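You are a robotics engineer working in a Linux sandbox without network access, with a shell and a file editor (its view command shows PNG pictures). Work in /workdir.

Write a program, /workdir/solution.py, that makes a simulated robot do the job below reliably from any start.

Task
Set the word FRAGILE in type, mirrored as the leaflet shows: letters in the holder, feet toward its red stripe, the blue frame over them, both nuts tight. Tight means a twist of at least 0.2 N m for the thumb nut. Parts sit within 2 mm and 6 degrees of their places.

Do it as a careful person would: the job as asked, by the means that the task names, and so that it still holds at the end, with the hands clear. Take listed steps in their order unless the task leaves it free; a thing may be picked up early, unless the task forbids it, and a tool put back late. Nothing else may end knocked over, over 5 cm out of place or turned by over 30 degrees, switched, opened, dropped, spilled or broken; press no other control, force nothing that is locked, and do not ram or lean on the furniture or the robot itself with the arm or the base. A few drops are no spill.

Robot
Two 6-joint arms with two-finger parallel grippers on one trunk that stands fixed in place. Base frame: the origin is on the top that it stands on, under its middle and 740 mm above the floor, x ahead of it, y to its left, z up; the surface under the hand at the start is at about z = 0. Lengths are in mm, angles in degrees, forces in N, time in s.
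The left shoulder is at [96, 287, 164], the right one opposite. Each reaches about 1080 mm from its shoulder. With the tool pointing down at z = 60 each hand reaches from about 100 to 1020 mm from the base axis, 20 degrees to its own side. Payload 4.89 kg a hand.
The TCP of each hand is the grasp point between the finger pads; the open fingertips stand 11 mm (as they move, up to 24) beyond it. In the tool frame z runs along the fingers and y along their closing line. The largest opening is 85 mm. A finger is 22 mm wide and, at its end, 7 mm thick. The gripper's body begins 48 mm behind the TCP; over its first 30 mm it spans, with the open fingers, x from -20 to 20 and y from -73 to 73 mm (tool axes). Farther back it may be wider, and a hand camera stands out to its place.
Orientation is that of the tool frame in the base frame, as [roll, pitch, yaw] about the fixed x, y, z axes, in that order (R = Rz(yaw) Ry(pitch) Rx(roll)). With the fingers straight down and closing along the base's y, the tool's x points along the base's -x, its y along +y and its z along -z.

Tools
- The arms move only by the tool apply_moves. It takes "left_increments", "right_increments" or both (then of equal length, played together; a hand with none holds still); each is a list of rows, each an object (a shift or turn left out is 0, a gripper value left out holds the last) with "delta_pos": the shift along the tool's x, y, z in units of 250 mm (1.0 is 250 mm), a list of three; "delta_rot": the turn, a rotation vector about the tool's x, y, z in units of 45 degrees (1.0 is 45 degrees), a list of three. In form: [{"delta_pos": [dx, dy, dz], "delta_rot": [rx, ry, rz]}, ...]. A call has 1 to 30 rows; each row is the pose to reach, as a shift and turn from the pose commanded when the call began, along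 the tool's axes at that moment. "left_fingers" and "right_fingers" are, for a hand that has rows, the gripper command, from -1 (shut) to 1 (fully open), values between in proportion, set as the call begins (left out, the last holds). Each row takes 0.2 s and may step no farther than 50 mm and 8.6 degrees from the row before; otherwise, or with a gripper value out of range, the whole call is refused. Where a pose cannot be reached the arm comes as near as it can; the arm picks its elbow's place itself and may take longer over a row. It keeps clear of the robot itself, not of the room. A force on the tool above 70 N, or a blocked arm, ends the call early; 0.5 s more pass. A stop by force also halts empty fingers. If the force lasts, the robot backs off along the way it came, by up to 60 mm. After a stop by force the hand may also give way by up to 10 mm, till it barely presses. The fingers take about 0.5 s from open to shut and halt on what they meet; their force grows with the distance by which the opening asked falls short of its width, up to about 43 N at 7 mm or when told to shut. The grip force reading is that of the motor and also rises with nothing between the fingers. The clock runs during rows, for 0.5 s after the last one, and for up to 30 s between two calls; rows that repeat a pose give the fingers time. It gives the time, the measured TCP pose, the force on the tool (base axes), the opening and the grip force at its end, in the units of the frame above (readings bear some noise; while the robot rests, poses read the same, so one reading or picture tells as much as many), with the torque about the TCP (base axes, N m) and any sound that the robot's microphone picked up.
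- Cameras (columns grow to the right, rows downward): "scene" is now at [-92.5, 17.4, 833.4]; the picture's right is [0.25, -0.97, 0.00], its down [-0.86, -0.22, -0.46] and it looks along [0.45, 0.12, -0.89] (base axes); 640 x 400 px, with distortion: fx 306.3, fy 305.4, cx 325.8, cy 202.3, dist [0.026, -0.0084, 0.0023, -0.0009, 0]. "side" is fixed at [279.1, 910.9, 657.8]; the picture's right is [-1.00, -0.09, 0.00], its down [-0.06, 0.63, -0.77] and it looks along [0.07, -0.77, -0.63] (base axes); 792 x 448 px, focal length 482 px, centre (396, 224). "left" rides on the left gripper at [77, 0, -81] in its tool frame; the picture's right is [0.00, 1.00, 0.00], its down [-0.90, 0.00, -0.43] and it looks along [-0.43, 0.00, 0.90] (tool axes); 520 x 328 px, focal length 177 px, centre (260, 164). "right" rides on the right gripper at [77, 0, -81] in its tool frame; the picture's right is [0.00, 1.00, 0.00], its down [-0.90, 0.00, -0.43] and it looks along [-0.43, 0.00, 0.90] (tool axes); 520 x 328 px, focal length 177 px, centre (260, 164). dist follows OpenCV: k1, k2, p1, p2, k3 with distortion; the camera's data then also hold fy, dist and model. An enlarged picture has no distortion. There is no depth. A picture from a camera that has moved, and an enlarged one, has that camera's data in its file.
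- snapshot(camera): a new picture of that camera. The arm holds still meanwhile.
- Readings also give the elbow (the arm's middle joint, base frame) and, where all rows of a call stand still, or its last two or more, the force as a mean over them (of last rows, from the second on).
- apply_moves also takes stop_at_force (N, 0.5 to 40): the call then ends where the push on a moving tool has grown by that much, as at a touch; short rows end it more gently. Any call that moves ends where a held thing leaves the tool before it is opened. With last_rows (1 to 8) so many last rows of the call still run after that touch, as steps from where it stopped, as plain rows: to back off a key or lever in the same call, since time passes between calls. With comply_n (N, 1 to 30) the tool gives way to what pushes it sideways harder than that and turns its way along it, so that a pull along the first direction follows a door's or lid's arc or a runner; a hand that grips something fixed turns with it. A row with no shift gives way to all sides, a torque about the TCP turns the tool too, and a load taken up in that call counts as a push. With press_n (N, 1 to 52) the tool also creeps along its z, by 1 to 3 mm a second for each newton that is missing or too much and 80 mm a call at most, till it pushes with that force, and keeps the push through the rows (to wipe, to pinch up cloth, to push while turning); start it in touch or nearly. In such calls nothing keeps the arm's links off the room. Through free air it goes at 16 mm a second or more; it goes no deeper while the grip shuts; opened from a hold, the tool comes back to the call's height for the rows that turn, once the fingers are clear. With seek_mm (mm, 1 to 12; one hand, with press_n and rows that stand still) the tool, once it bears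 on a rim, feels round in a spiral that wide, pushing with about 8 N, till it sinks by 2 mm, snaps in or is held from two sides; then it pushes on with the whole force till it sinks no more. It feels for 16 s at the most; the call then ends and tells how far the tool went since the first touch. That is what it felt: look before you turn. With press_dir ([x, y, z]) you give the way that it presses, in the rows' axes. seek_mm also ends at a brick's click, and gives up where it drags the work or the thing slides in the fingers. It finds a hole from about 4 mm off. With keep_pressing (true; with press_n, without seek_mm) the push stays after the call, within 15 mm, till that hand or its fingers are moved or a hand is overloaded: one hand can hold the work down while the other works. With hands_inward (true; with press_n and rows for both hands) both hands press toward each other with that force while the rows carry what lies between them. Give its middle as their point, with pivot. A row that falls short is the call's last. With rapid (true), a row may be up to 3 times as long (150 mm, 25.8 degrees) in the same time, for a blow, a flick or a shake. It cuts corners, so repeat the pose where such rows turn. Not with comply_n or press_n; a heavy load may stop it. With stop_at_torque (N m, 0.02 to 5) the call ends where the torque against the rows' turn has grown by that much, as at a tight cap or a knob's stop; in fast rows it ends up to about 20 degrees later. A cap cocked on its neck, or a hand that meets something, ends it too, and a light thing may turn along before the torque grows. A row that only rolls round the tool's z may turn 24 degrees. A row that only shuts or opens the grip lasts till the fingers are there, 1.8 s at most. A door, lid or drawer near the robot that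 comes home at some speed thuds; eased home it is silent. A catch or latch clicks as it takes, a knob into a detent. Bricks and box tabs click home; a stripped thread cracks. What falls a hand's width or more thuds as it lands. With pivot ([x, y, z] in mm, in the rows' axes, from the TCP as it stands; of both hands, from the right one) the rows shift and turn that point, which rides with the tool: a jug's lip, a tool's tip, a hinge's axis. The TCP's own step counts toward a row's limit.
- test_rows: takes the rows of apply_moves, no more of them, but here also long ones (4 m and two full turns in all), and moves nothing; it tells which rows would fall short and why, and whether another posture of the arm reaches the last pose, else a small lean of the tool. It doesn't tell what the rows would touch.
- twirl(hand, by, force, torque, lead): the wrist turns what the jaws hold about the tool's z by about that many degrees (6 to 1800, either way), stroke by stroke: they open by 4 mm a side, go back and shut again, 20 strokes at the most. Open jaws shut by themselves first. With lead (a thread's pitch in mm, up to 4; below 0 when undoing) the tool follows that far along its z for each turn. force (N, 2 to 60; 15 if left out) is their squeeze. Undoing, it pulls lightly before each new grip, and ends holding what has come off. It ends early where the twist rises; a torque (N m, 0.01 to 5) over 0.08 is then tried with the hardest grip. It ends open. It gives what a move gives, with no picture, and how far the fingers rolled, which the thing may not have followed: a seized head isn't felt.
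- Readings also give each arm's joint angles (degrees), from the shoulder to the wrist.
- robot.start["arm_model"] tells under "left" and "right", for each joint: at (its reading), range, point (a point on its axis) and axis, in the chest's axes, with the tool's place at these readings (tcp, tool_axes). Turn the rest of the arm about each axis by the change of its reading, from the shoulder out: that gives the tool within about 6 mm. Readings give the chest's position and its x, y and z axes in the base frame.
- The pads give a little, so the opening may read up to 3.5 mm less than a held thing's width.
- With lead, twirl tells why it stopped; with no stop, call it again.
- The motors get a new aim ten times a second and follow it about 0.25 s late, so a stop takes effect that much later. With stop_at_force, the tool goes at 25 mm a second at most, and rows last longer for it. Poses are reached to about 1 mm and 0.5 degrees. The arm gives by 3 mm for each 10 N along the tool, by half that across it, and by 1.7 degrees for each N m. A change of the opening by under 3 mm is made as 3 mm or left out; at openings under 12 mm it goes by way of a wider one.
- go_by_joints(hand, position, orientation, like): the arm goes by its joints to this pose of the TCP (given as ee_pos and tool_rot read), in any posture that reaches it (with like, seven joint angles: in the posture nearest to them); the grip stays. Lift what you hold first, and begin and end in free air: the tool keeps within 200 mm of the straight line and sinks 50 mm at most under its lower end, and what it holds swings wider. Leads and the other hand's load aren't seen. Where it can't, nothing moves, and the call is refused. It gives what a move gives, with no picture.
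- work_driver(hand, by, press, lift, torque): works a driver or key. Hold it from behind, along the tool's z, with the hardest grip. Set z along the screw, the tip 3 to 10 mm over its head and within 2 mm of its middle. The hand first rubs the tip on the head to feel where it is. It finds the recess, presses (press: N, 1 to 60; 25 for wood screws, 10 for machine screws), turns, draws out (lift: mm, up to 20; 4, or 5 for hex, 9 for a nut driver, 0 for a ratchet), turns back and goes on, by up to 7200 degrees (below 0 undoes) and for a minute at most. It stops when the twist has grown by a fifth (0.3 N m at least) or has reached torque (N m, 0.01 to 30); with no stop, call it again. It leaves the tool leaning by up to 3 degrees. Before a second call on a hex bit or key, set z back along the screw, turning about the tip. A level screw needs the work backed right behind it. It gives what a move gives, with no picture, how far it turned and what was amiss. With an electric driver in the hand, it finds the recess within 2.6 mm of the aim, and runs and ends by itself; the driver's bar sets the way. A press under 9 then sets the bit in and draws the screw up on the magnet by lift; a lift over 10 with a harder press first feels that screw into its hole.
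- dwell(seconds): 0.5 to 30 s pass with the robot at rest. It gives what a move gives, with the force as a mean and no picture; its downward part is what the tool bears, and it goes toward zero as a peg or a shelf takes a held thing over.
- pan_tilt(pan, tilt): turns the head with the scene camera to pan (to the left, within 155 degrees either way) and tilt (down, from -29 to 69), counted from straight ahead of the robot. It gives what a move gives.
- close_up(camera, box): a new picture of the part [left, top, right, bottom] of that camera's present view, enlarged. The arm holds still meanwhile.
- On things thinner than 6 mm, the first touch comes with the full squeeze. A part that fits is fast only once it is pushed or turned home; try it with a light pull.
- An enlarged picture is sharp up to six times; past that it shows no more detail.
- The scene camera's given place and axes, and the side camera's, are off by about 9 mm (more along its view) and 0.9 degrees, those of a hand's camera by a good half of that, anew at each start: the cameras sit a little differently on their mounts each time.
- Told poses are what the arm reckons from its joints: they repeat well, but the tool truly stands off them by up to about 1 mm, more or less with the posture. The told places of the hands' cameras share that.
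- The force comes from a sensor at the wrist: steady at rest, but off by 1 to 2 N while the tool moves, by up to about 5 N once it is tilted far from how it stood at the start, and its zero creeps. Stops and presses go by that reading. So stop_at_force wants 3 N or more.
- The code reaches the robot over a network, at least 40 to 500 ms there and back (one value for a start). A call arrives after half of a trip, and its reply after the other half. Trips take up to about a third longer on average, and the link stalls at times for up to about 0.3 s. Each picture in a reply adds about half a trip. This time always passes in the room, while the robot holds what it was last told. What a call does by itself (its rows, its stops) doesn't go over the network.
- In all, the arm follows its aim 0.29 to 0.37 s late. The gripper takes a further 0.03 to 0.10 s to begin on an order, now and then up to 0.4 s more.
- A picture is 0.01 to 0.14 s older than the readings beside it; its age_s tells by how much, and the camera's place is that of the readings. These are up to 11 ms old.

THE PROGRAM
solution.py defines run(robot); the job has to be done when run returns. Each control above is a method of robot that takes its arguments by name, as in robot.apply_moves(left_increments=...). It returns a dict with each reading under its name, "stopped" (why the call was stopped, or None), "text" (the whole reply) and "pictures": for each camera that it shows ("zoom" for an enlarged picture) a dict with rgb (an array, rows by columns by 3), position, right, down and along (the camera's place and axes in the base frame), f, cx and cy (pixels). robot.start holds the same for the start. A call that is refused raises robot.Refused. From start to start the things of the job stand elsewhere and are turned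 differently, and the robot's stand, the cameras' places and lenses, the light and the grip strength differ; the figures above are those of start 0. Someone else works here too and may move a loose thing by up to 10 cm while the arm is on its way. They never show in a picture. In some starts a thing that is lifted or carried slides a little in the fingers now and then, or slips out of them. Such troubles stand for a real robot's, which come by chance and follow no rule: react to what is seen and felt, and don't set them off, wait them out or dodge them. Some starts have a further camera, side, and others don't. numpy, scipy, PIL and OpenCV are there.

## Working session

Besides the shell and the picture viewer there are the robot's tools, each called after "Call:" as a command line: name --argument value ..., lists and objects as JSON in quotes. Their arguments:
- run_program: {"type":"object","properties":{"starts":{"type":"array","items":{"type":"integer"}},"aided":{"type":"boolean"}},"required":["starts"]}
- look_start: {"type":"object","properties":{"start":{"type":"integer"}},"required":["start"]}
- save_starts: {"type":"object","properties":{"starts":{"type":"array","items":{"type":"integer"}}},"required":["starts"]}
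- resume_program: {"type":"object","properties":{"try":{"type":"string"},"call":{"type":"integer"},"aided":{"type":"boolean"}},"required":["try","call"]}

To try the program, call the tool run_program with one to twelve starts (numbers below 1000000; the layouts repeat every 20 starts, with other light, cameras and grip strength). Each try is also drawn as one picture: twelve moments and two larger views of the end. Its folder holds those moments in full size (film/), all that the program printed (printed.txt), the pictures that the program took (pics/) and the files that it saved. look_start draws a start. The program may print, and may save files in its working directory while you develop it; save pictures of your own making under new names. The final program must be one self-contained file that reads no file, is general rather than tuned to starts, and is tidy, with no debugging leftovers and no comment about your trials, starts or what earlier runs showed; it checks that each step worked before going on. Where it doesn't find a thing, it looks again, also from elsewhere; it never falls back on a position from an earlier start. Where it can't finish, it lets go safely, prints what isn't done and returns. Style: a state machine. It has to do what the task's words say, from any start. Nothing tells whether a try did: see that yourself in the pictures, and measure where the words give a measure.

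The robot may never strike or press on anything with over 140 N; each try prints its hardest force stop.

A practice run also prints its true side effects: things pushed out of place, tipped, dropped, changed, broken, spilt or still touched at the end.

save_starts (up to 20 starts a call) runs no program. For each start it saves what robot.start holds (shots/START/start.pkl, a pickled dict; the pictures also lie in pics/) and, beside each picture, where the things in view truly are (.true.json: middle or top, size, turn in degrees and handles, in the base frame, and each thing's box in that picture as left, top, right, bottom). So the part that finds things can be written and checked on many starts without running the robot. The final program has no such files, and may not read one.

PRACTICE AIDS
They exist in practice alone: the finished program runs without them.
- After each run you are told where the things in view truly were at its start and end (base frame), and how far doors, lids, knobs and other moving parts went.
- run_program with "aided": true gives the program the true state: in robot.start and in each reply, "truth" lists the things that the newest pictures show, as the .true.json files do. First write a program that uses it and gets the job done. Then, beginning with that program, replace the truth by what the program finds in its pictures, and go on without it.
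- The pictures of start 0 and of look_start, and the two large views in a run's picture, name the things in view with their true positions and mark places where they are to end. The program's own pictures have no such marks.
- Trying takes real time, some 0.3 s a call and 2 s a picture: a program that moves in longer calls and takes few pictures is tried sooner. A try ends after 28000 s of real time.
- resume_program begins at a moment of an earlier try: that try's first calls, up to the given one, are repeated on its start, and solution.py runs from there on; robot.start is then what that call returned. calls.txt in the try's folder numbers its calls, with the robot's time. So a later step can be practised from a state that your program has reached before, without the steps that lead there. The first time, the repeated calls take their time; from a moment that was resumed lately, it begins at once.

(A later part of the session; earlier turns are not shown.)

```bash
cd /workdir/dev; cat parts/34_overview.py parts/40_bench.py parts/50_arm.py
```

```text
# ---------------------------------------------------------------- the table from above

class Overview:
    """Views laid side by side onto the table top, sorted by colour."""
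    STEP = 2.0
    POINTS = grid(np.arange(-40, 720, STEP), np.arange(-560, 680, STEP))

    def __init__(self, views):
        self.views = views
        margins = np.array([view.margin(self.POINTS[::4, ::4]) for view in views]).repeat(4, 1).repeat(4, 2)
        self.source, seen = margins.argmax(0), margins.max(0) > 8
        tones = np.zeros(self.POINTS.shape, np.float32)
        for k, view in enumerate(views):
            own = self.source == k
            for box in ndimage.find_objects(own.astype(int)):
                tones[box][own[box]] = view.sample(self.POINTS[box])[own[box]]
        red, green, blue = np.moveaxis(cv2.GaussianBlur(tones, (0, 0), 0.8), 2, 0)
        table = seen & (red - green < np.percentile((red - green)[seen], 45))
        warmth, yellow = (tint - np.median(tint[table]) for tint in (red - green, green - blue))
        self.blue = seen & (yellow < -0.33) & (warmth < 0.05)
        self.warm = seen & (warmth > 0.1) & (warmth + yellow > 0.22)
        self.pale = seen & (warmth > 0.08) & ~self.warm
        self.table = seen & (np.abs(warmth) <= 0.08) & (np.abs(yellow) < 0.15)
        shade = cv2.morphologyEx(np.where(seen, blue, 0), cv2.MORPH_BLACKHAT, self.disc(64))
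        self.spots = np.minimum(shade, 1.2) * cv2.dilate(np.uint8(self.warm), self.disc(10))

    def disc(self, width):
        return cv2.getStructuringElement(cv2.MORPH_ELLIPSE, (int(width / self.STEP) | 1,) * 2)

    def opened(self, mask, width):
        return cv2.morphologyEx(np.uint8(mask), cv2.MORPH_OPEN, np.ones((int(width / self.STEP) | 1,) * 2)) > 0

    def cell(self, points):
        cells = np.round((np.asarray(points)[..., :2] - self.POINTS[0, 0, :2]) / self.STEP).astype(int)
        return tuple(np.moveaxis(np.clip(cells, 0, np.array(self.source.shape) - 1), -1, 0))

    def view_of(self, point):
        return self.views[self.source[self.cell(point)]]

    def covered(self, corners, grow):
        """The part of the table that a convex thing hides."""
        feet = self.view_of(corners.mean(0)).onto(corners, 0)
        hull = cv2.convexHull(np.int32((feet[:, :2] - self.POINTS[0, 0, :2])[:, ::-1] / self.STEP))
        return cv2.dilate(cv2.fillConvexPoly(np.zeros(self.source.shape, np.uint8), hull, 1), self.disc(2 * grow)) > 0

    def candidates(self, hidden):
        """Places where a small part may lie, the likeliest first."""
        blots = cv2.morphologyEx(self.spots * ~hidden, cv2.MORPH_OPEN, self.disc(10))
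        strength = cv2.GaussianBlur(blots, (0, 0), 9 / self.STEP)
        peaks = (strength == cv2.dilate(strength, self.disc(24))) & (strength > 0.12)
        return self.POINTS[peaks][np.argsort(-strength[peaks])]

    def best_place(self, mask, boxes, yaws, height):
        """Where weighted boxes (weight, x0, x1, y0, y1) gather the most of a mask: the score and the pose."""
        step, side = 4.0, 380
        middle = self.POINTS.mean((0, 1))
        coarse = cv2.blur(np.float32(mask), (3, 3))
        best = -np.inf, None
        for yaw in yaws:
            corner = shift(*middle) @ turn(Z, yaw) @ shift(-step * side / 2, -step * side / 2)
            onto = np.c_[corner[:2, :2] * step, corner[:2, 3] - self.POINTS[0, 0, :2]][::-1, [1, 0, 2]] / self.STEP
            turned = cv2.warpAffine(coarse, onto, (side, side), flags=cv2.INTER_LINEAR | cv2.WARP_INVERSE_MAP)
            score = sum(weight * np.roll(cv2.blur(turned, (round((y1 - y0) / step) | 1, round((x1 - x0) / step) | 1)),
                                         (-round((x0 + x1) / 2 / step), -round((y0 + y1) / 2 / step)), (0, 1))
                        for weight, x0, x1, y0, y1 in boxes)
            if score.max() > best[0]:
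                best = score.max(), corner @ shift(*step * np.array(np.unravel_index(score.argmax(), score.shape)))
        score, pose = best
        pose[:2, 3] = self.view_of(pose[:3, 3]).onto(pose[:3, 3], height)[:2]
        return score, pose

    def bar(self, mask, half_length, half_width, height):
        """The place of a long thing that lies free."""
        boxes = [(1, -half_length, half_length, -half_width, half_width)]
        for s in (-1, 1):
            boxes.append((-0.35, -half_length, half_length, *sorted((s * (half_width + 6), s * (half_width + 26)))))
            boxes.append((-0.1, *sorted((s * (half_length + 2), s * (half_length + 18))), -half_width, half_width))
        return self.best_place(mask, boxes, range(0, 180, 3), height)

    def leaflet(self):
        """The middle of the leaflet's foot, with x pointing behind it."""
        boxes = [(1, 0, 40, -205, 205), (-0.8, -36, -4, -205, 205), (-0.15, 0, 40, 225, 255), (-0.15, 0, 40, -255, -225)]
        return self.best_place(self.pale, boxes, range(-40, 41, 2), 0)


# ---------------------------------------------------------------- what lies where

NUTS, SPARES = ('first nut', 'second nut'), set(GLYPHS) - set(WORD)
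PLACES = {name: shift((3 - k) * PITCH, 0, FLOOR) for k, name in enumerate(WORD)}
PLACES['frame'] = shift(z=PAD_TOP)
PLACES.update({label: shift(s * STUD_PLACE, 0, PAD_TOP + FRAME_HEIGHT) for label, s in zip(NUTS, (1, -1))})
SYMMETRY = {'I': (0, 180), 'frame': (0, 180), 'nut': range(0, 360, 30)}
LEAFLET = [(x, y, z) for x, z in ((0, 0), (173, 266)) for y in (-210, 210)]
RISER_HEIGHT = 18.0


def kind_of(label):
    return label.split()[-1]


def seats(label):
    """The poses, in the holder's frame, in which a part is right in its place."""
    return [PLACES[label] @ turn(Z, way) for way in SYMMETRY.get(kind_of(label), (0,))]


class Bench:
    """What is known of the things on the table."""

    def __init__(self):
        self.holder = self.leaflet = self.risers = None
        self.assembly = SHAPES['holder']    # the holder with all that is fitted to it
        self.fitted = {}                    # poses in the holder's frame, by the labels of their places
        self.tight = set()
        self.loose = []
        self.unclear = []                   # spots where something may lie
        self.refuted = []                   # spots where a close look didn't bear out what was seen from afar
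        self.bare = self.boards = None      # spots of bare table, and of the boards on it

    @property
    def wanted(self):
        """The empty places of the step that is next."""
        steps = ([label for label in step if label not in self.fitted] for step in (WORD, ['frame'], NUTS))
        return next(filter(None, steps), [])

    def labels(self, part):
        return [label for label in self.wanted if kind_of(label) == part.kind]

    def needs(self, part):
        if part.kind == 'letter':
            return set(self.wanted) & set(WORD) and SPARES <= {other.kind for other in self.loose}
        return self.labels(part)

    def record(self, label, pose):
        """Notes a part as fitted at this pose in the holder's frame, or with None as missing."""
        self.fitted = {key: value for key, value in {**self.fitted, label: pose}.items() if value is not None}
        self.tight &= set(self.fitted)
        solids = [solid for key, value in self.fitted.items() for solid in SHAPES[kind_of(key)].placed(value)]
        self.assembly = Shape(SHAPES['holder'].solids + solids, 3.0)

    def screens(self, but=None):
        return [(SHAPES[kind_of(label)], self.holder @ pose) for label, pose in self.fitted.items() if label != but]

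    def taken(self):
        """The middles of the small parts that are known."""
        return [moved(pose, shape.middle) for shape, pose in self.screens() if shape is not SHAPES['frame']] + [
            part.middle for part in self.loose if part.kind != 'frame']

    def replace(self, old, new):
        self.loose = [part for part in self.loose if part is not old] + ([new] if new else [])

    def ground(self, point):
        """About how high a part would rest there."""
        x, y, _ = np.abs(moved(inv(self.holder), point))
        return (PAD_TOP + FRAME_HEIGHT if 'frame' in self.fitted else 17) if x < 140 and y < 30 else BOARD_HEIGHT / 2

    def on_boards(self, points):
        """Whether any of the points lies where a board is."""
        low = points[points[:, 2] < BOARD_HEIGHT + 0.5, None, :2]
        return (length(low - self.boards[:, :2]) < 4).any()

    def blocks(self, floor, without=None, assembly=True, doubt=6.0):
        """Everything on the table as blocks for a Room, over a floor of this height."""
        blocks = [(shift(z=floor - 500), (3000, 3000, 500), 0),
                  (shift(-40, 0, 300), (20, 0, 500), 50),    # the mast of the robot's head
                  (self.leaflet @ turn(Y, -57) @ shift(160, 0, -100), (160, 210, 100), doubt),
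                  (self.leaflet @ shift(750), (500, 3000, 3000), doubt),     # the wall behind the leaflet
                  (self.leaflet @ shift(130, 1070), (160, 500, 280), doubt)]    # the leaflet of the next bench
        if self.risers is not None:
            blocks += [(self.risers @ shift(s * 93), (14, 34, RISER_HEIGHT), 0) for s in (-1, 1)]
        if assembly and self.holder is not None:
            blocks += self.assembly.boxes(self.holder, 1)
        return blocks + [box for part in self.loose if part is not without for box in SHAPES[part.kind].boxes(part.pose, 1)]

    def find_leaflet(self, overview):
        """Gives the part of the table that the leaflet hides."""
        score, self.leaflet = overview.leaflet()
        if score < 0.3:
            raise Setback("the leaflet wasn't found")
        return overview.covered(moved(self.leaflet, LEAFLET), 6)

    def sight_holder(self, overview):
        """The holder's pose as the overview shows it, perhaps end for end."""
        hidden = self.find_leaflet(overview)
        mask = overview.blue if 'frame' in self.fitted else overview.pale
        guesses = [levelled(overview.bar(mask & ~hidden, 140, 30, self.assembly.middle[2])[1])]
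        guesses += [] if self.holder is None else [self.holder]
        return max((locate(self.assembly, guess, overview.view_of(guess[:3, 3]), 12, (-3, -1.5, 0, 1.5, 3),
                           (5, 5, 10, 0.01, 0.01, 2)) for guess in guesses), key=lambda found: found.share).pose

    def list_parts(self, overview):
        """Finds the loose parts, the spots that stay unclear and the bare table."""
        hidden, self.loose, self.unclear = self.find_leaflet(overview), [], []
        large = overview.covered(moved(self.holder, self.assembly.corners), 2)
        score, pose = overview.bar(overview.blue & ~hidden, 136, 24, RISER_HEIGHT + 4)
        if 'frame' not in self.fitted and score > 0.3:
            self.loose.append(Sighting('frame', shift(z=RISER_HEIGHT) @ pose, 0, 0))
            self.risers = pose if self.risers is None else self.risers
            large |= overview.covered(moved(self.loose[0].pose, SHAPES['frame'].corners), 3)
        self.collect(overview, hidden | large)
        if len(self.taken()) < len(GLYPHS) + len(NUTS):
            self.collect(overview, hidden)
        spots = grid(range(120, 600, 20), range(-300, 420, 20)).reshape(-1, 3)
        bare = ndimage.uniform_filter(np.float32(overview.table), int(64 / overview.STEP))
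        self.bare = spots[bare[overview.cell(spots)] > 0.98]
        self.boards = overview.POINTS[::2, ::2][overview.opened(overview.warm, 8)[::2, ::2]]

    def collect(self, overview, hidden):
        """Adds the small parts that the overview shows beside those known."""
        tried = list(self.unclear)
        while len(tried) < 40:
            for shape, pose in self.screens() + [(SHAPES[part.kind], part.pose) for part in self.loose]:
                hidden = hidden | (shape is not SHAPES['frame'] and overview.covered(moved(pose, shape.corners), 3))
            for point in overview.candidates(hidden):
                view = overview.view_of(point)
                spot = view.onto(point, self.ground(view.onto(point, 30)) + 17) - 17 * Z
                behind, aside, _ = moved(inv(self.leaflet), spot)
                if all(length(spot - old) > 12 for old in tried) and (behind < 0 or abs(aside) > 215):
                    break
            else:
                return
            tried.append(spot)
            part = recognise(view, spot, 26, self.taken())
            if part and all(length(part.middle - old) > 12 for old in self.refuted):
                self.loose.append(part)
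            else:
                self.unclear.append(spot)

    def seated(self, label, views, read=True):
        """The pose of a part in the holder's frame if the views show it in its place, else None.

        A letter's face must not read wrong; with `read` it has to be legible as well.
        """
        kind = kind_of(label)
        heights = (0, 3, 6) if kind == 'nut' else (0,)
        starts = [shift(z=z) @ self.holder @ self.fitted.get(label, PLACES[label]) for z in heights]
        screens = self.screens(but=label) + [(SHAPES['holder'], self.holder)]
        spread = (1.5, 1.5, 1.2, 0.7, 0.7, 8 if kind == 'nut' else 2)
        found = best_fit(fit(SHAPES[kind], start, views, spread, screens=screens) for start in starts)
        if kind in WORD:
            faces = filter(None, (read_face(found.pose, view) for view in views))
            score, _, name, facing = max(faces, key=lambda face: face[0], default=(0, 0, None, None))
            if (read or score > 0.7) and (name != kind or gap(facing, found.pose)[1] > 90):
                return None
        pose = inv(self.holder) @ found.pose
        offset = np.abs(pose[:3, 3] - PLACES[label][:3, 3])
        level_enough = angle(pose[:3, 2], Z) < (1.2 if kind == 'frame' else 5)
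        placed = offset[:2].max() < 2 and offset[2] < 2 + heights[-1] and level_enough
        return pose if found.share > 0.47 and placed else None


# ---------------------------------------------------------------- the arms

UPPER_ARM, FOREARM, WRIST_LINK, WRIST_OFFSET, HAND_LENGTH = 425.0, 392.0, 100.0, 134.0, 242.0
OPEN = 85.0
SAFE_HEIGHT = 360.0
HEIGHTS = (0, 115, 150, 210, 290, SAFE_HEIGHT)    # at which the hand may travel
FINGER = ((0, 8, 7), (4, 11, 7), (9, 11, 9), (16, 12, 13), (26, 12, 16), (38, 14, 22), (50, 20, 34), (62, 20, 40))
HAND = [(0, y, -66, 24) for y in (-48, -24, 0, 24, 48)] + [(0, 0, z, 46) for z in (-105, -145, -190)] + [
    (82, 0, -96, 34), (-42, 0, -105, 28)]


def hand_balls(opening):
    """The hand as balls (x, y, z, radius) in the tool frame."""
    fingers = [(x * wide, side * (opening / 2 + y * thick), finger_reach(opening) - back, 0)
               for back, wide, thick in FINGER for x in (-1, 0, 1) for y in (0, 0.5, 1) for side in (-1, 1)]
    return np.array(fingers + HAND, float)


class Room:
    """Obstacles as rounded boxes: (pose, half sizes, radius)."""

    def __init__(self, blocks):
        back = inv(np.array([pose for pose, _, _ in blocks]))
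        self.turns, self.shifts = back[:, :3, :3], back[:, :3, 3:]
        self.halves = np.array([half for _, half, _ in blocks], float)[..., None]
        self.radii = np.array([radius for _, _, radius in blocks], float)[:, None]

    def clearance(self, balls):
        out = np.abs(self.turns @ balls[:, :3].T + self.shifts) - self.halves
        distance = np.sqrt((np.maximum(out, 0) ** 2).sum(1)) + np.minimum(out.max(1), 0)
        return (distance - self.radii - balls[:, 3]).min()


class Link:
    """The robot and its latest readings."""

    def __init__(self, robot):
        self.robot, self.reading = robot, robot.start

    def call(self, control, **arguments):
        self.reading = getattr(self.robot, control)(**arguments)
        return self.reading['stopped']


class Arm:
    def __init__(self, link, name):
        self.link, self.name = link, name
        self.side = 1 if name == 'right' else -1
        start = link.robot.start
        self.shoulder = np.add(start['arm_model'][name]['point'][0], start['chest position'])
        self.aim = self.pose
        self.parking = self.tucked(-150 * self.side)
        self.camera = Camera(link.robot, name, lambda: self.pose, (5, 5, 5, 0.6, 0.6, 0.6))

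    @property
    def pose(self):
        pose = shift(*self.link.reading[self.name + '_ee_pos'])
        pose[:3, :3] = Rotation.from_euler('xyz', self.link.reading[self.name + '_tool_rot'], degrees=True).as_matrix()
        return pose

    @property
    def opening(self):
        return self.link.reading[self.name + '_width']

    @property
    def force(self):
        return np.array(self.link.reading[self.name + '_wrist_force'])

    @property
    def parked(self):
        return gap(self.aim, self.parking)[0] < 20

    def plane(self, place, along):
        """The wrist's centre, the heading of the arm's plane and the direction of the wrist link in it."""
        wrist = place - HAND_LENGTH * along
        x, y, _ = wrist - self.shoulder
        heading = np.degrees(np.arctan2(y, x) - self.side * np.arcsin(min(WRIST_OFFSET / np.hypot(x, y), 1)))
        return wrist, heading, unit(cross(along, level(heading + 90)))

    def roll(self, pose):
        """The angle of the last joint."""
        link = self.plane(pose[:3, 3], pose[:3, 2])[2]
        return np.degrees(np.arctan2(link @ pose[:3, 1], -link @ pose[:3, 0]))

    def rolled(self, place, along, roll):
        return axes(-self.plane(place, along)[2], along, place) @ turn(Z, roll)

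    def tucked(self, heading):
        """A high pose near the arm's base, in which it can swing round freely."""
        place = self.shoulder + 380 * level(heading) + self.side * WRIST_OFFSET * level(heading + 90)
        return self.rolled(np.r_[place[:2], SAFE_HEIGHT], -Z, 0)

    def posture(self, pose):
        """The wrist's centre, heading, the forearm's end in the arm's plane and its distance from the shoulder."""
        wrist, heading, link = self.plane(pose[:3, 3], pose[:3, 2])
        end = wrist - WRIST_LINK * link - self.side * WRIST_OFFSET * level(heading + 90)
        return wrist, heading, end, length(end - self.shoulder)

    def strain(self, pose):
        """How awkward a pose is for this arm; infinite where it is out of reach."""
        _, heading, end, stretch = self.posture(pose)
        lean, roll = angle(pose[:3, 2], -Z), abs(self.roll(pose))
        behind = (end - self.shoulder) @ level(heading) < 20
        if behind or not 162 < stretch < 800 or lean > 66 or roll > 169 or abs(heading) > 165:
            return np.inf
        return (lean / 30) ** 2 + max(0, 215 - stretch) / 25 + max(0, stretch - 740) / 30 + max(0, roll - 150) / 20

    def link_balls(self, pose):
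        """Wrist and forearm, and the upper arm, as balls in the base frame."""
        wrist, heading, end, stretch = self.posture(pose)
        along, aside = (end - self.shoulder) / stretch, level(heading + 90)
        run = np.clip((stretch ** 2 + UPPER_ARM ** 2 - FOREARM ** 2) / (2 * stretch), 0, UPPER_ARM)
        elbow = self.shoulder + run * along + np.sqrt(UPPER_ARM ** 2 - run ** 2) * cross(along, aside)
        offset = self.side * WRIST_OFFSET * aside
        lower = np.vstack([wrist, end + offset, np.linspace(end, elbow, 7)])
        upper = np.linspace(self.shoulder, elbow, 7) + offset
        return np.c_[lower, np.full(9, 55)], np.c_[upper, np.full(7, 66)]

    def balls(self, pose, hand):
        return np.vstack([np.c_[moved(pose, hand[:, :3]), hand[:, 3]], self.link_balls(pose)[0]])

    def path(self, start, end, arc=False, step=45.0):
        """Poses for rows from one pose to another, straight or round the arm's base, within the wrist's range."""
        rolls = self.roll(start), self.roll(end)
        polar = [np.log(complex(*(pose[:3, 3] - self.shoulder)[:2])) for pose in (start, end)]
        steady = gap(start, end)[1] < 20 and abs(rolls[1] - rolls[0]) < 90 and not arc
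        rotation = untwist(inv(start) @ end) * [0, 0, 0, 1, 1, 1]

        def at(share):
            between = start + share * (end - start)
            place = between[:3, 3]
            if steady:
                return shift(*(place - start[:3, 3])) @ start @ twist(share * rotation)
            if arc:
                spot = np.exp(polar[0] + share * (polar[1] - polar[0]))
                place[:2] = self.shoulder[:2] + [spot.real, spot.imag]
            return self.rolled(place, unit(between[:3, 2]), rolls[0] + share * (rolls[1] - rolls[0]))

        shares = np.linspace(0, 1, 2 if steady else 17)
        samples = [at(share) for share in shares]
        rows = np.cumsum([0] + [max(*np.divide(gap(a, b), (step, 7.6)), 1e-6) for a, b in zip(samples, samples[1:])])
        count = int(np.ceil(rows[-1]))
        return [at(share) for share in np.interp(np.arange(1, count + 1) / count * rows[-1], rows, shares)]

    def legs(self, corners, arcs=()):
        return [self.path(a, b, k in arcs) for k, (a, b) in enumerate(zip(corners, corners[1:])) if max(gap(a, b)) > 0.01]

    def high_road(self, start, end, height=SAFE_HEIGHT):
        """Legs that rise, draw the hand in, swing it round and reach out again."""
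        start_in, end_in = (self.tucked(self.side * min(self.side * self.posture(pose)[1], 30)) for pose in (start, end))
        return self.legs([start, raised(start, height), start_in, end_in, raised(end, height), end], [2])

    def routes(self, start, end, room, hand):
        """Clear ways between two poses, each a list of legs: straight and curved, as low as may be, then the high road."""
        ends = [(pose[:3, 3], room.clearance(self.balls(pose, hand)) - 1) for pose in (start, end)]

        def clear(pose):
            margin = min(12, *(least + 0.1 * length(pose[:3, 3] - place) for place, least in ends))
            return room.clearance(self.balls(pose, hand)) >= margin

        def passable(legs):
            poses = [start] + sum(legs, [])
            halves = [shift(*(b - a)[:3, 3] / 2) @ a for a, b in zip(poses, poses[1:])]
            return all(np.isfinite(self.strain(pose)) for pose in poses[3:]) and all(map(clear, poses + halves))

        bends = [[], [1]] if all(self.side * self.posture(pose)[1] > -100 for pose in (start, end)) else []
        for height in HEIGHTS:
            for arcs in list(bends):
                legs = self.legs([start, raised(start, height), raised(end, height), end], arcs)
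                if passable(legs):
                    bends.remove(arcs)
                    yield legs
        yield from itertools.islice(filter(passable, (self.high_road(start, end, h) for h in HEIGHTS[2:])), 1)

    def rows(self, poses):
        rows, rotation = [], np.zeros(3)
        for pose in poses:
            step = untwist(inv(self.aim) @ pose)
            rotation = min((step[3:], step[3:] - 360 * unit(step[3:])), key=lambda way: length(way - rotation))
            rows.append({'delta_pos': (step[:3] / 250).tolist(), 'delta_rot': (rotation / 45).tolist()})
        return {self.name + '_increments': rows}

    def can_follow(self, legs):
        """Asks the robot whether it gets through these legs without meeting itself."""
        stride = sum(map(len, legs)) // (29 - len(legs)) + 1
        poses = [pose for leg in legs for pose in leg[::-stride][::-1]]
        try:
            return not poses or 'every row is in reach' in self.link.robot.test_rows(**self.rows(poses))['text']
        except self.link.robot.Refused:
            return False

    def settle(self, aim):
        """Keeps track of the commanded pose, from which the rows count and which the readings only round."""
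        step = untwist(inv(aim) @ self.pose)
        step[:3] *= 1 if length(step[:3]) > 1.3 else 0.3
        step[3:] *= 1 if length(step[3:]) > 0.8 else 0.3
        self.aim = aim @ twist(step)

    def play(self, poses, **options):
        """Plays the poses as rows; gives the reason if the robot stopped early."""
        for first in range(0, len(poses), 20):
            part = poses[first:first + 20]
            stopped = self.link.call('apply_moves', **self.rows(part), **options)
            self.settle(part[-1])
            if stopped or gap(self.pose, part[-1])[0] > 15:
                return stopped or 'it fell short'
        return None

    def follow(self, legs):
        for leg in legs:
            stopped = self.play(leg)
            if stopped:
                raise Setback(f'the {self.name} arm stopped: {stopped}')

    def go(self, pose, step=45.0):
        self.follow([self.path(self.aim, pose, step=step)])

    def feel(self, pose, step, force):
        """Moves toward a pose till the hand meets something; tells whether it did."""
        return bool(self.play(self.path(self.aim, pose, step=step), stop_at_force=force))

    def set_fingers(self, opening):
        if abs(opening - self.opening) > 2:
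            self.play([self.aim] * 3, **{self.name + '_fingers': opening / 42.5 - 1})

    def look(self, point, zoom):
        view = self.camera.look(point, zoom)
        view.screens = [(finger_screen(self.opening), view.tool)]
        return view

    def viewpoints(self, target, distance, side=None):
        """Poses from which the camera sees a target, the best first: from above, or from the side given."""
        options = []
        for yaw, lean, off_axis in itertools.product(range(0, 360, 15), (0, -20, 20), (15, 26, 40)):
            pose = axes(level(yaw), -Z, (0, 0, 0)) @ turn(Y, lean)
            sight = pose[:3, :3] @ turn(Y, -off_axis)[:3, 2]
            pose[:3, 3] = target - distance * sight - moved(pose, self.camera.mount[:3, 3])
            cost = self.strain(pose) + abs(self.roll(pose) - self.roll(self.aim)) / 300 + abs(off_axis - 18) / 15
            options.append((cost + (0 if side is None else angle(-sight, side) / 8), pose))
        return sorted((option for option in options if np.isfinite(option[0])), key=lambda option: option[0])
```

```bash
cd /workdir/dev; cat parts/60_plan.py
```

```text
# ---------------------------------------------------------------- choosing a grip

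STANDOFF = 75.0    # how far back along the fingers an approach begins
HOVER = 68.0       # the height at which a part's underside is carried
CLUTTER = 44.0     # the height of the loose parts
SLACK = 15.0       # how much wider than a part the fingers open
STAGE = 10.0       # the cost of a stop on the table


@dataclass(eq=False)
class Faces:
    """Two opposite faces by which a part can be held."""
    across: np.ndarray
    width: float
    half: float      # half their breadth
    bottom: float
    top: float
    middle: tuple    # the point between them at which they are taken
    depth: float     # how far the fingertips reach past that
    least: float     # the area that a pad has to cover
    final: bool      # whether the part can be fitted by them

    def covered(self, grip, bottom, top):
        """The area under a pad, between two heights."""
        points = grid(np.arange(0.5 - self.half, self.half), np.arange(bottom + 0.5, top))
        points = points[..., :1] * cross(Z, self.across) + points[..., 1:2] * Z + (*self.middle[:2], 0)
        x, _, z = moved(inv(grip), points).T
        return np.sum(np.abs(x) < np.minimum(11, 8 + finger_reach(self.width) - z), where=z < finger_reach(self.width))


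def faces_of(part):
    if part.kind == 'frame':
        return [Faces(Y, width, 30, 0, FRAME_HEIGHT, (x, y, 4), 2.5, 90, x == y == 0)
                for x in (0, -35, 35) for y, width in ((0, 47.8), (-18.7, 10.4), (18.7, 10.4))]
    if part.kind != 'nut':
        return [Faces(Y, 24.8, 10.3, 9.5, 31, (0, 0, 23), 9, 130, True),
                Faces(X, 20.6, 12.4, 0, 31, (0, 0, 22), 9, 130, False)]
    up = part.pose[2, :3]
    ways = [unit(cross(up, Z))] if 8 < angle(up, Z) < 172 else [level(way) for way in range(15, 180, 30)]
    return [Faces(way, 25.1, 3.5, 4, NUT_HEIGHT, (0, 0, 8.5), 5.5, 30, True) for way in ways]


@dataclass(eq=False)
class Plan:
    arm: Arm
    part: Sighting
    faces: Faces
    grip: np.ndarray           # the tool's pose in the part's frame
    cost: float
    goal: np.ndarray = None    # where the part is to go
    label: str = None          # its place in the holder, or None if it is set down for a new grip

    @property
    def grasp(self):
        return self.part.pose @ self.grip

    @property
    def standoff(self):
        return self.grasp @ shift(z=-STANDOFF)

    def over(self, pose):
        """The tool's pose that holds the part over this pose of it, at carrying height."""
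        lowest = moved(pose, SHAPES[self.part.kind].corners)[:, 2].min()
        return shift(z=max(HOVER - lowest, 20)) @ pose @ self.grip

    def balls(self):
        """The hand with the part in it."""
        points = moved(inv(self.grip), SHAPES[self.part.kind].points[::7])
        return np.vstack([hand_balls(self.faces.width), np.c_[points, np.ones(len(points))]])


class Planner:
    def __init__(self, bench, arms):
        self.bench, self.arms = bench, arms
        self.failures = []    # arm, tool pose and added cost of grips that didn't work

    def room(self, arm, floor, **choice):
        blocks = self.bench.blocks(floor, **choice)
        for other in self.arms:
            blocks.append((shift(*other.shoulder) @ shift(z=-80), (0, 0, 80), 80))
            if other is not arm:
                blocks += [(shift(*ball[:3]), (0, 0, 0), ball[3]) for ball in np.vstack(other.link_balls(other.parking))]
        return Room(blocks)

    def switch(self, arm):
        """The cost of going over to this arm."""
        return 1.5 * (arm.parked and not all(other.parked for other in self.arms))

    def effort(self, arm, pose, start=None):
        """The cost of a pose, counting the way there and earlier failures near it."""
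        strain = arm.strain(pose)
        if np.isfinite(strain):
            strain += sum(cost for other, old, cost in self.failures if other is arm and max(gap(old, pose)) < 9)
            strain += abs(arm.roll(pose) - arm.roll(arm.aim if start is None else start)) / 250
        return strain + (self.switch(arm) if start is None else 0)

    def grips(self, part, floor, leans):
        """Grips as (faces, pose, cost) whose fingertips stay above the floor."""
        up = part.pose[2, :3]
        for faces, lean in itertools.product(faces_of(part), leans):
            along = turn(faces.across, lean)[:3, :3] @ -Z
            rise = up - faces.across * (up @ faces.across)
            if angle(-along, up) > 66:
                continue
            grip = axes(cross(faces.across, along), along,
                        faces.middle + (faces.depth - finger_reach(faces.width)) * along)
            tips = np.vstack([hand_balls(faces.width + slack)[:36, :3] for slack in (0, SLACK)])
            if faces.bottom > 8:
                grip = shift(z=max(0, faces.bottom + 0.5 - moved(grip, tips)[:, 2].min())) @ grip
            grip = shift(*rise / (rise @ up) * max(0, floor - moved(part.pose @ grip, tips)[:, 2].min())) @ grip
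            area = faces.covered(grip, faces.bottom, faces.top)
            if area < faces.least or (faces.bottom > 8 and faces.covered(grip, -1, faces.bottom - 0.5)):
                continue
            if not self.bench.on_boards(moved(part.pose @ grip, tips)):
                for way in (0, 180):
                    yield faces, grip @ turn(Z, way), 2 * faces.least / area + length(faces.middle[:2]) / 30

    def picks(self, part, floor, leans):
        """Plans, as yet without a goal, by which an arm gets a part off the table; the best first."""
        plans = []
        rooms = [self.room(arm, floor - 2.1, without=part) for arm in self.arms]
        for (faces, grip, cost), (arm, room) in itertools.product(self.grips(part, floor, leans), zip(self.arms, rooms)):
            plan, hand = Plan(arm, part, faces, grip, cost), hand_balls(faces.width + SLACK)
            plan.cost += self.effort(arm, plan.grasp) + arm.strain(plan.standoff) / 2
            if np.isfinite(plan.cost):
                clearance = min(room.clearance(arm.balls(plan.grasp @ shift(z=-back), hand))
                                for back in (0, 12, 25, 45, STANDOFF))
                plans += [plan] * int(clearance >= 2)
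        return sorted(plans, key=lambda plan: plan.cost)

    def into_holder(self, part, floor):
        """The best plan that takes a part straight to its place, or None."""
        plans = []
        for plan in self.picks(part, floor, [0]):
            if not plan.faces.final:
                continue
            arm, hand = plan.arm, hand_balls(plan.faces.width + SLACK)
            room = self.room(arm, 0, without=part, assembly=False)
            for label in self.bench.labels(part):
                for goal in (self.bench.holder @ seat for seat in seats(label)):
                    pose = goal @ plan.grip
                    cost = plan.cost + self.effort(arm, pose, plan.grasp) + length((goal - part.pose)[:3, 3]) / 500
                    if cost < min([other.cost for other in plans], default=np.inf) and room.clearance(
                            arm.balls(pose, hand)) > 3:
                        plans.append(replace(plan, cost=cost, goal=goal, label=label))
        return plans[-1] if plans else None

    def free_spots(self, part):
        """Spots on the bare table with room all round, near the part and apart from each other."""
        room, spots = Room(self.bench.blocks(-200, without=part)), []
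        ranked = [(max(0, 75 - room.clearance(np.array([[*spot[:2], 20, 0]]))), spot) for spot in self.bench.bare]
        for crowding, spot in sorted(ranked, key=lambda item: 8 * item[0] + length(item[1] - part.middle)):
            if crowding < 35 and all(length(spot - other) > 55 for other in spots):
                spots.append(spot)
        return spots[:10]

    def set_downs(self, plan, attitude, spots):
        """The plan with each of its best goals off the holder, in this attitude."""
        arm, shape, plans = plan.arm, SHAPES[plan.part.kind], []
        if angle((attitude @ plan.grip)[:3, 2], -Z) > 66:
            return
        goals = [(rank / 6, resting(shape, turn(Z, yaw) @ attitude, spot))
                 for rank, spot in enumerate(spots) for yaw in range(0, 360, 30)]
        if plan.part.kind == 'frame':
            goals += [(-1, self.bench.risers @ shift(z=RISER_HEIGHT) @ turn(Z, way)) for way in (0, 180)]
        for cost, goal in goals:
            cost += plan.cost + self.effort(arm, goal @ plan.grip, plan.grasp)
            plans += [replace(plan, cost=cost, goal=goal)] * int(np.isfinite(cost))
        room, hand = self.room(arm, -1.5, without=plan.part), hand_balls(plan.faces.width + SLACK)
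        body = np.c_[shape.points[::5], np.zeros(len(shape.points[::5]))]
        for plan in sorted(plans, key=lambda plan: plan.cost)[:40]:
            balls = [arm.balls(plan.goal @ plan.grip @ shift(z=-back), hand) for back in (0, 25, 50)]
            balls.append(np.c_[moved(plan.goal, body[:, :3]) + 3 * Z, body[:, 3]])
            if room.clearance(np.vstack(balls)) > 2:
                yield plan

    def by_stages(self, part, floor, stages):
        """The best plan that sets a part down from where it gets to its place with fewer stages, or None."""
        spots, plans = self.free_spots(part), []
        for plan in self.picks(part, floor, [0] if part.kind == 'frame' else range(-165, 181, 15)):
            attitudes = [np.eye(4)] if stages == 1 else [turn(plan.faces.across, way) for way in (-90, 90)]
            if len(plans) < 16:
                plans += [option for attitude in attitudes
                          for option in itertools.islice(self.set_downs(plan, attitude, spots), 2)]
        for plan in sorted(plans, key=lambda plan: plan.cost):
            staged = replace(part, pose=plan.goal)
            self.bench.replace(part, staged)
            onward = (part.kind == 'letter' and stages == 1) or self.plan(staged, stages - 1)
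            self.bench.replace(staged, part)
            if onward:
                return replace(plan, cost=plan.cost + STAGE * stages)
        return None

    def plan(self, part, stages):
        """A plan that needs this many stops off the holder, or None. The fingertips stay high if they can."""
        if stages > 1 and part.kind == 'frame':
            return None
        lowest = moved(part.pose, SHAPES[part.kind].corners)[:, 2].min()
        for floor in (BOARD_HEIGHT + 1, 1.5)[:1 + (lowest < 3)]:
            plan = self.by_stages(part, floor, stages) if stages else self.into_holder(part, floor)
            if plan:
                return plan
        return None

    def best(self, parts):
        plans = []
        for stages in range(3):
            plans += filter(None, (self.plan(part, stages) for part in parts))
            if any(plan.cost < STAGE * (stages + 1) + 2 for plan in plans):
                break
        return min(plans, key=lambda plan: plan.cost, default=None)
```

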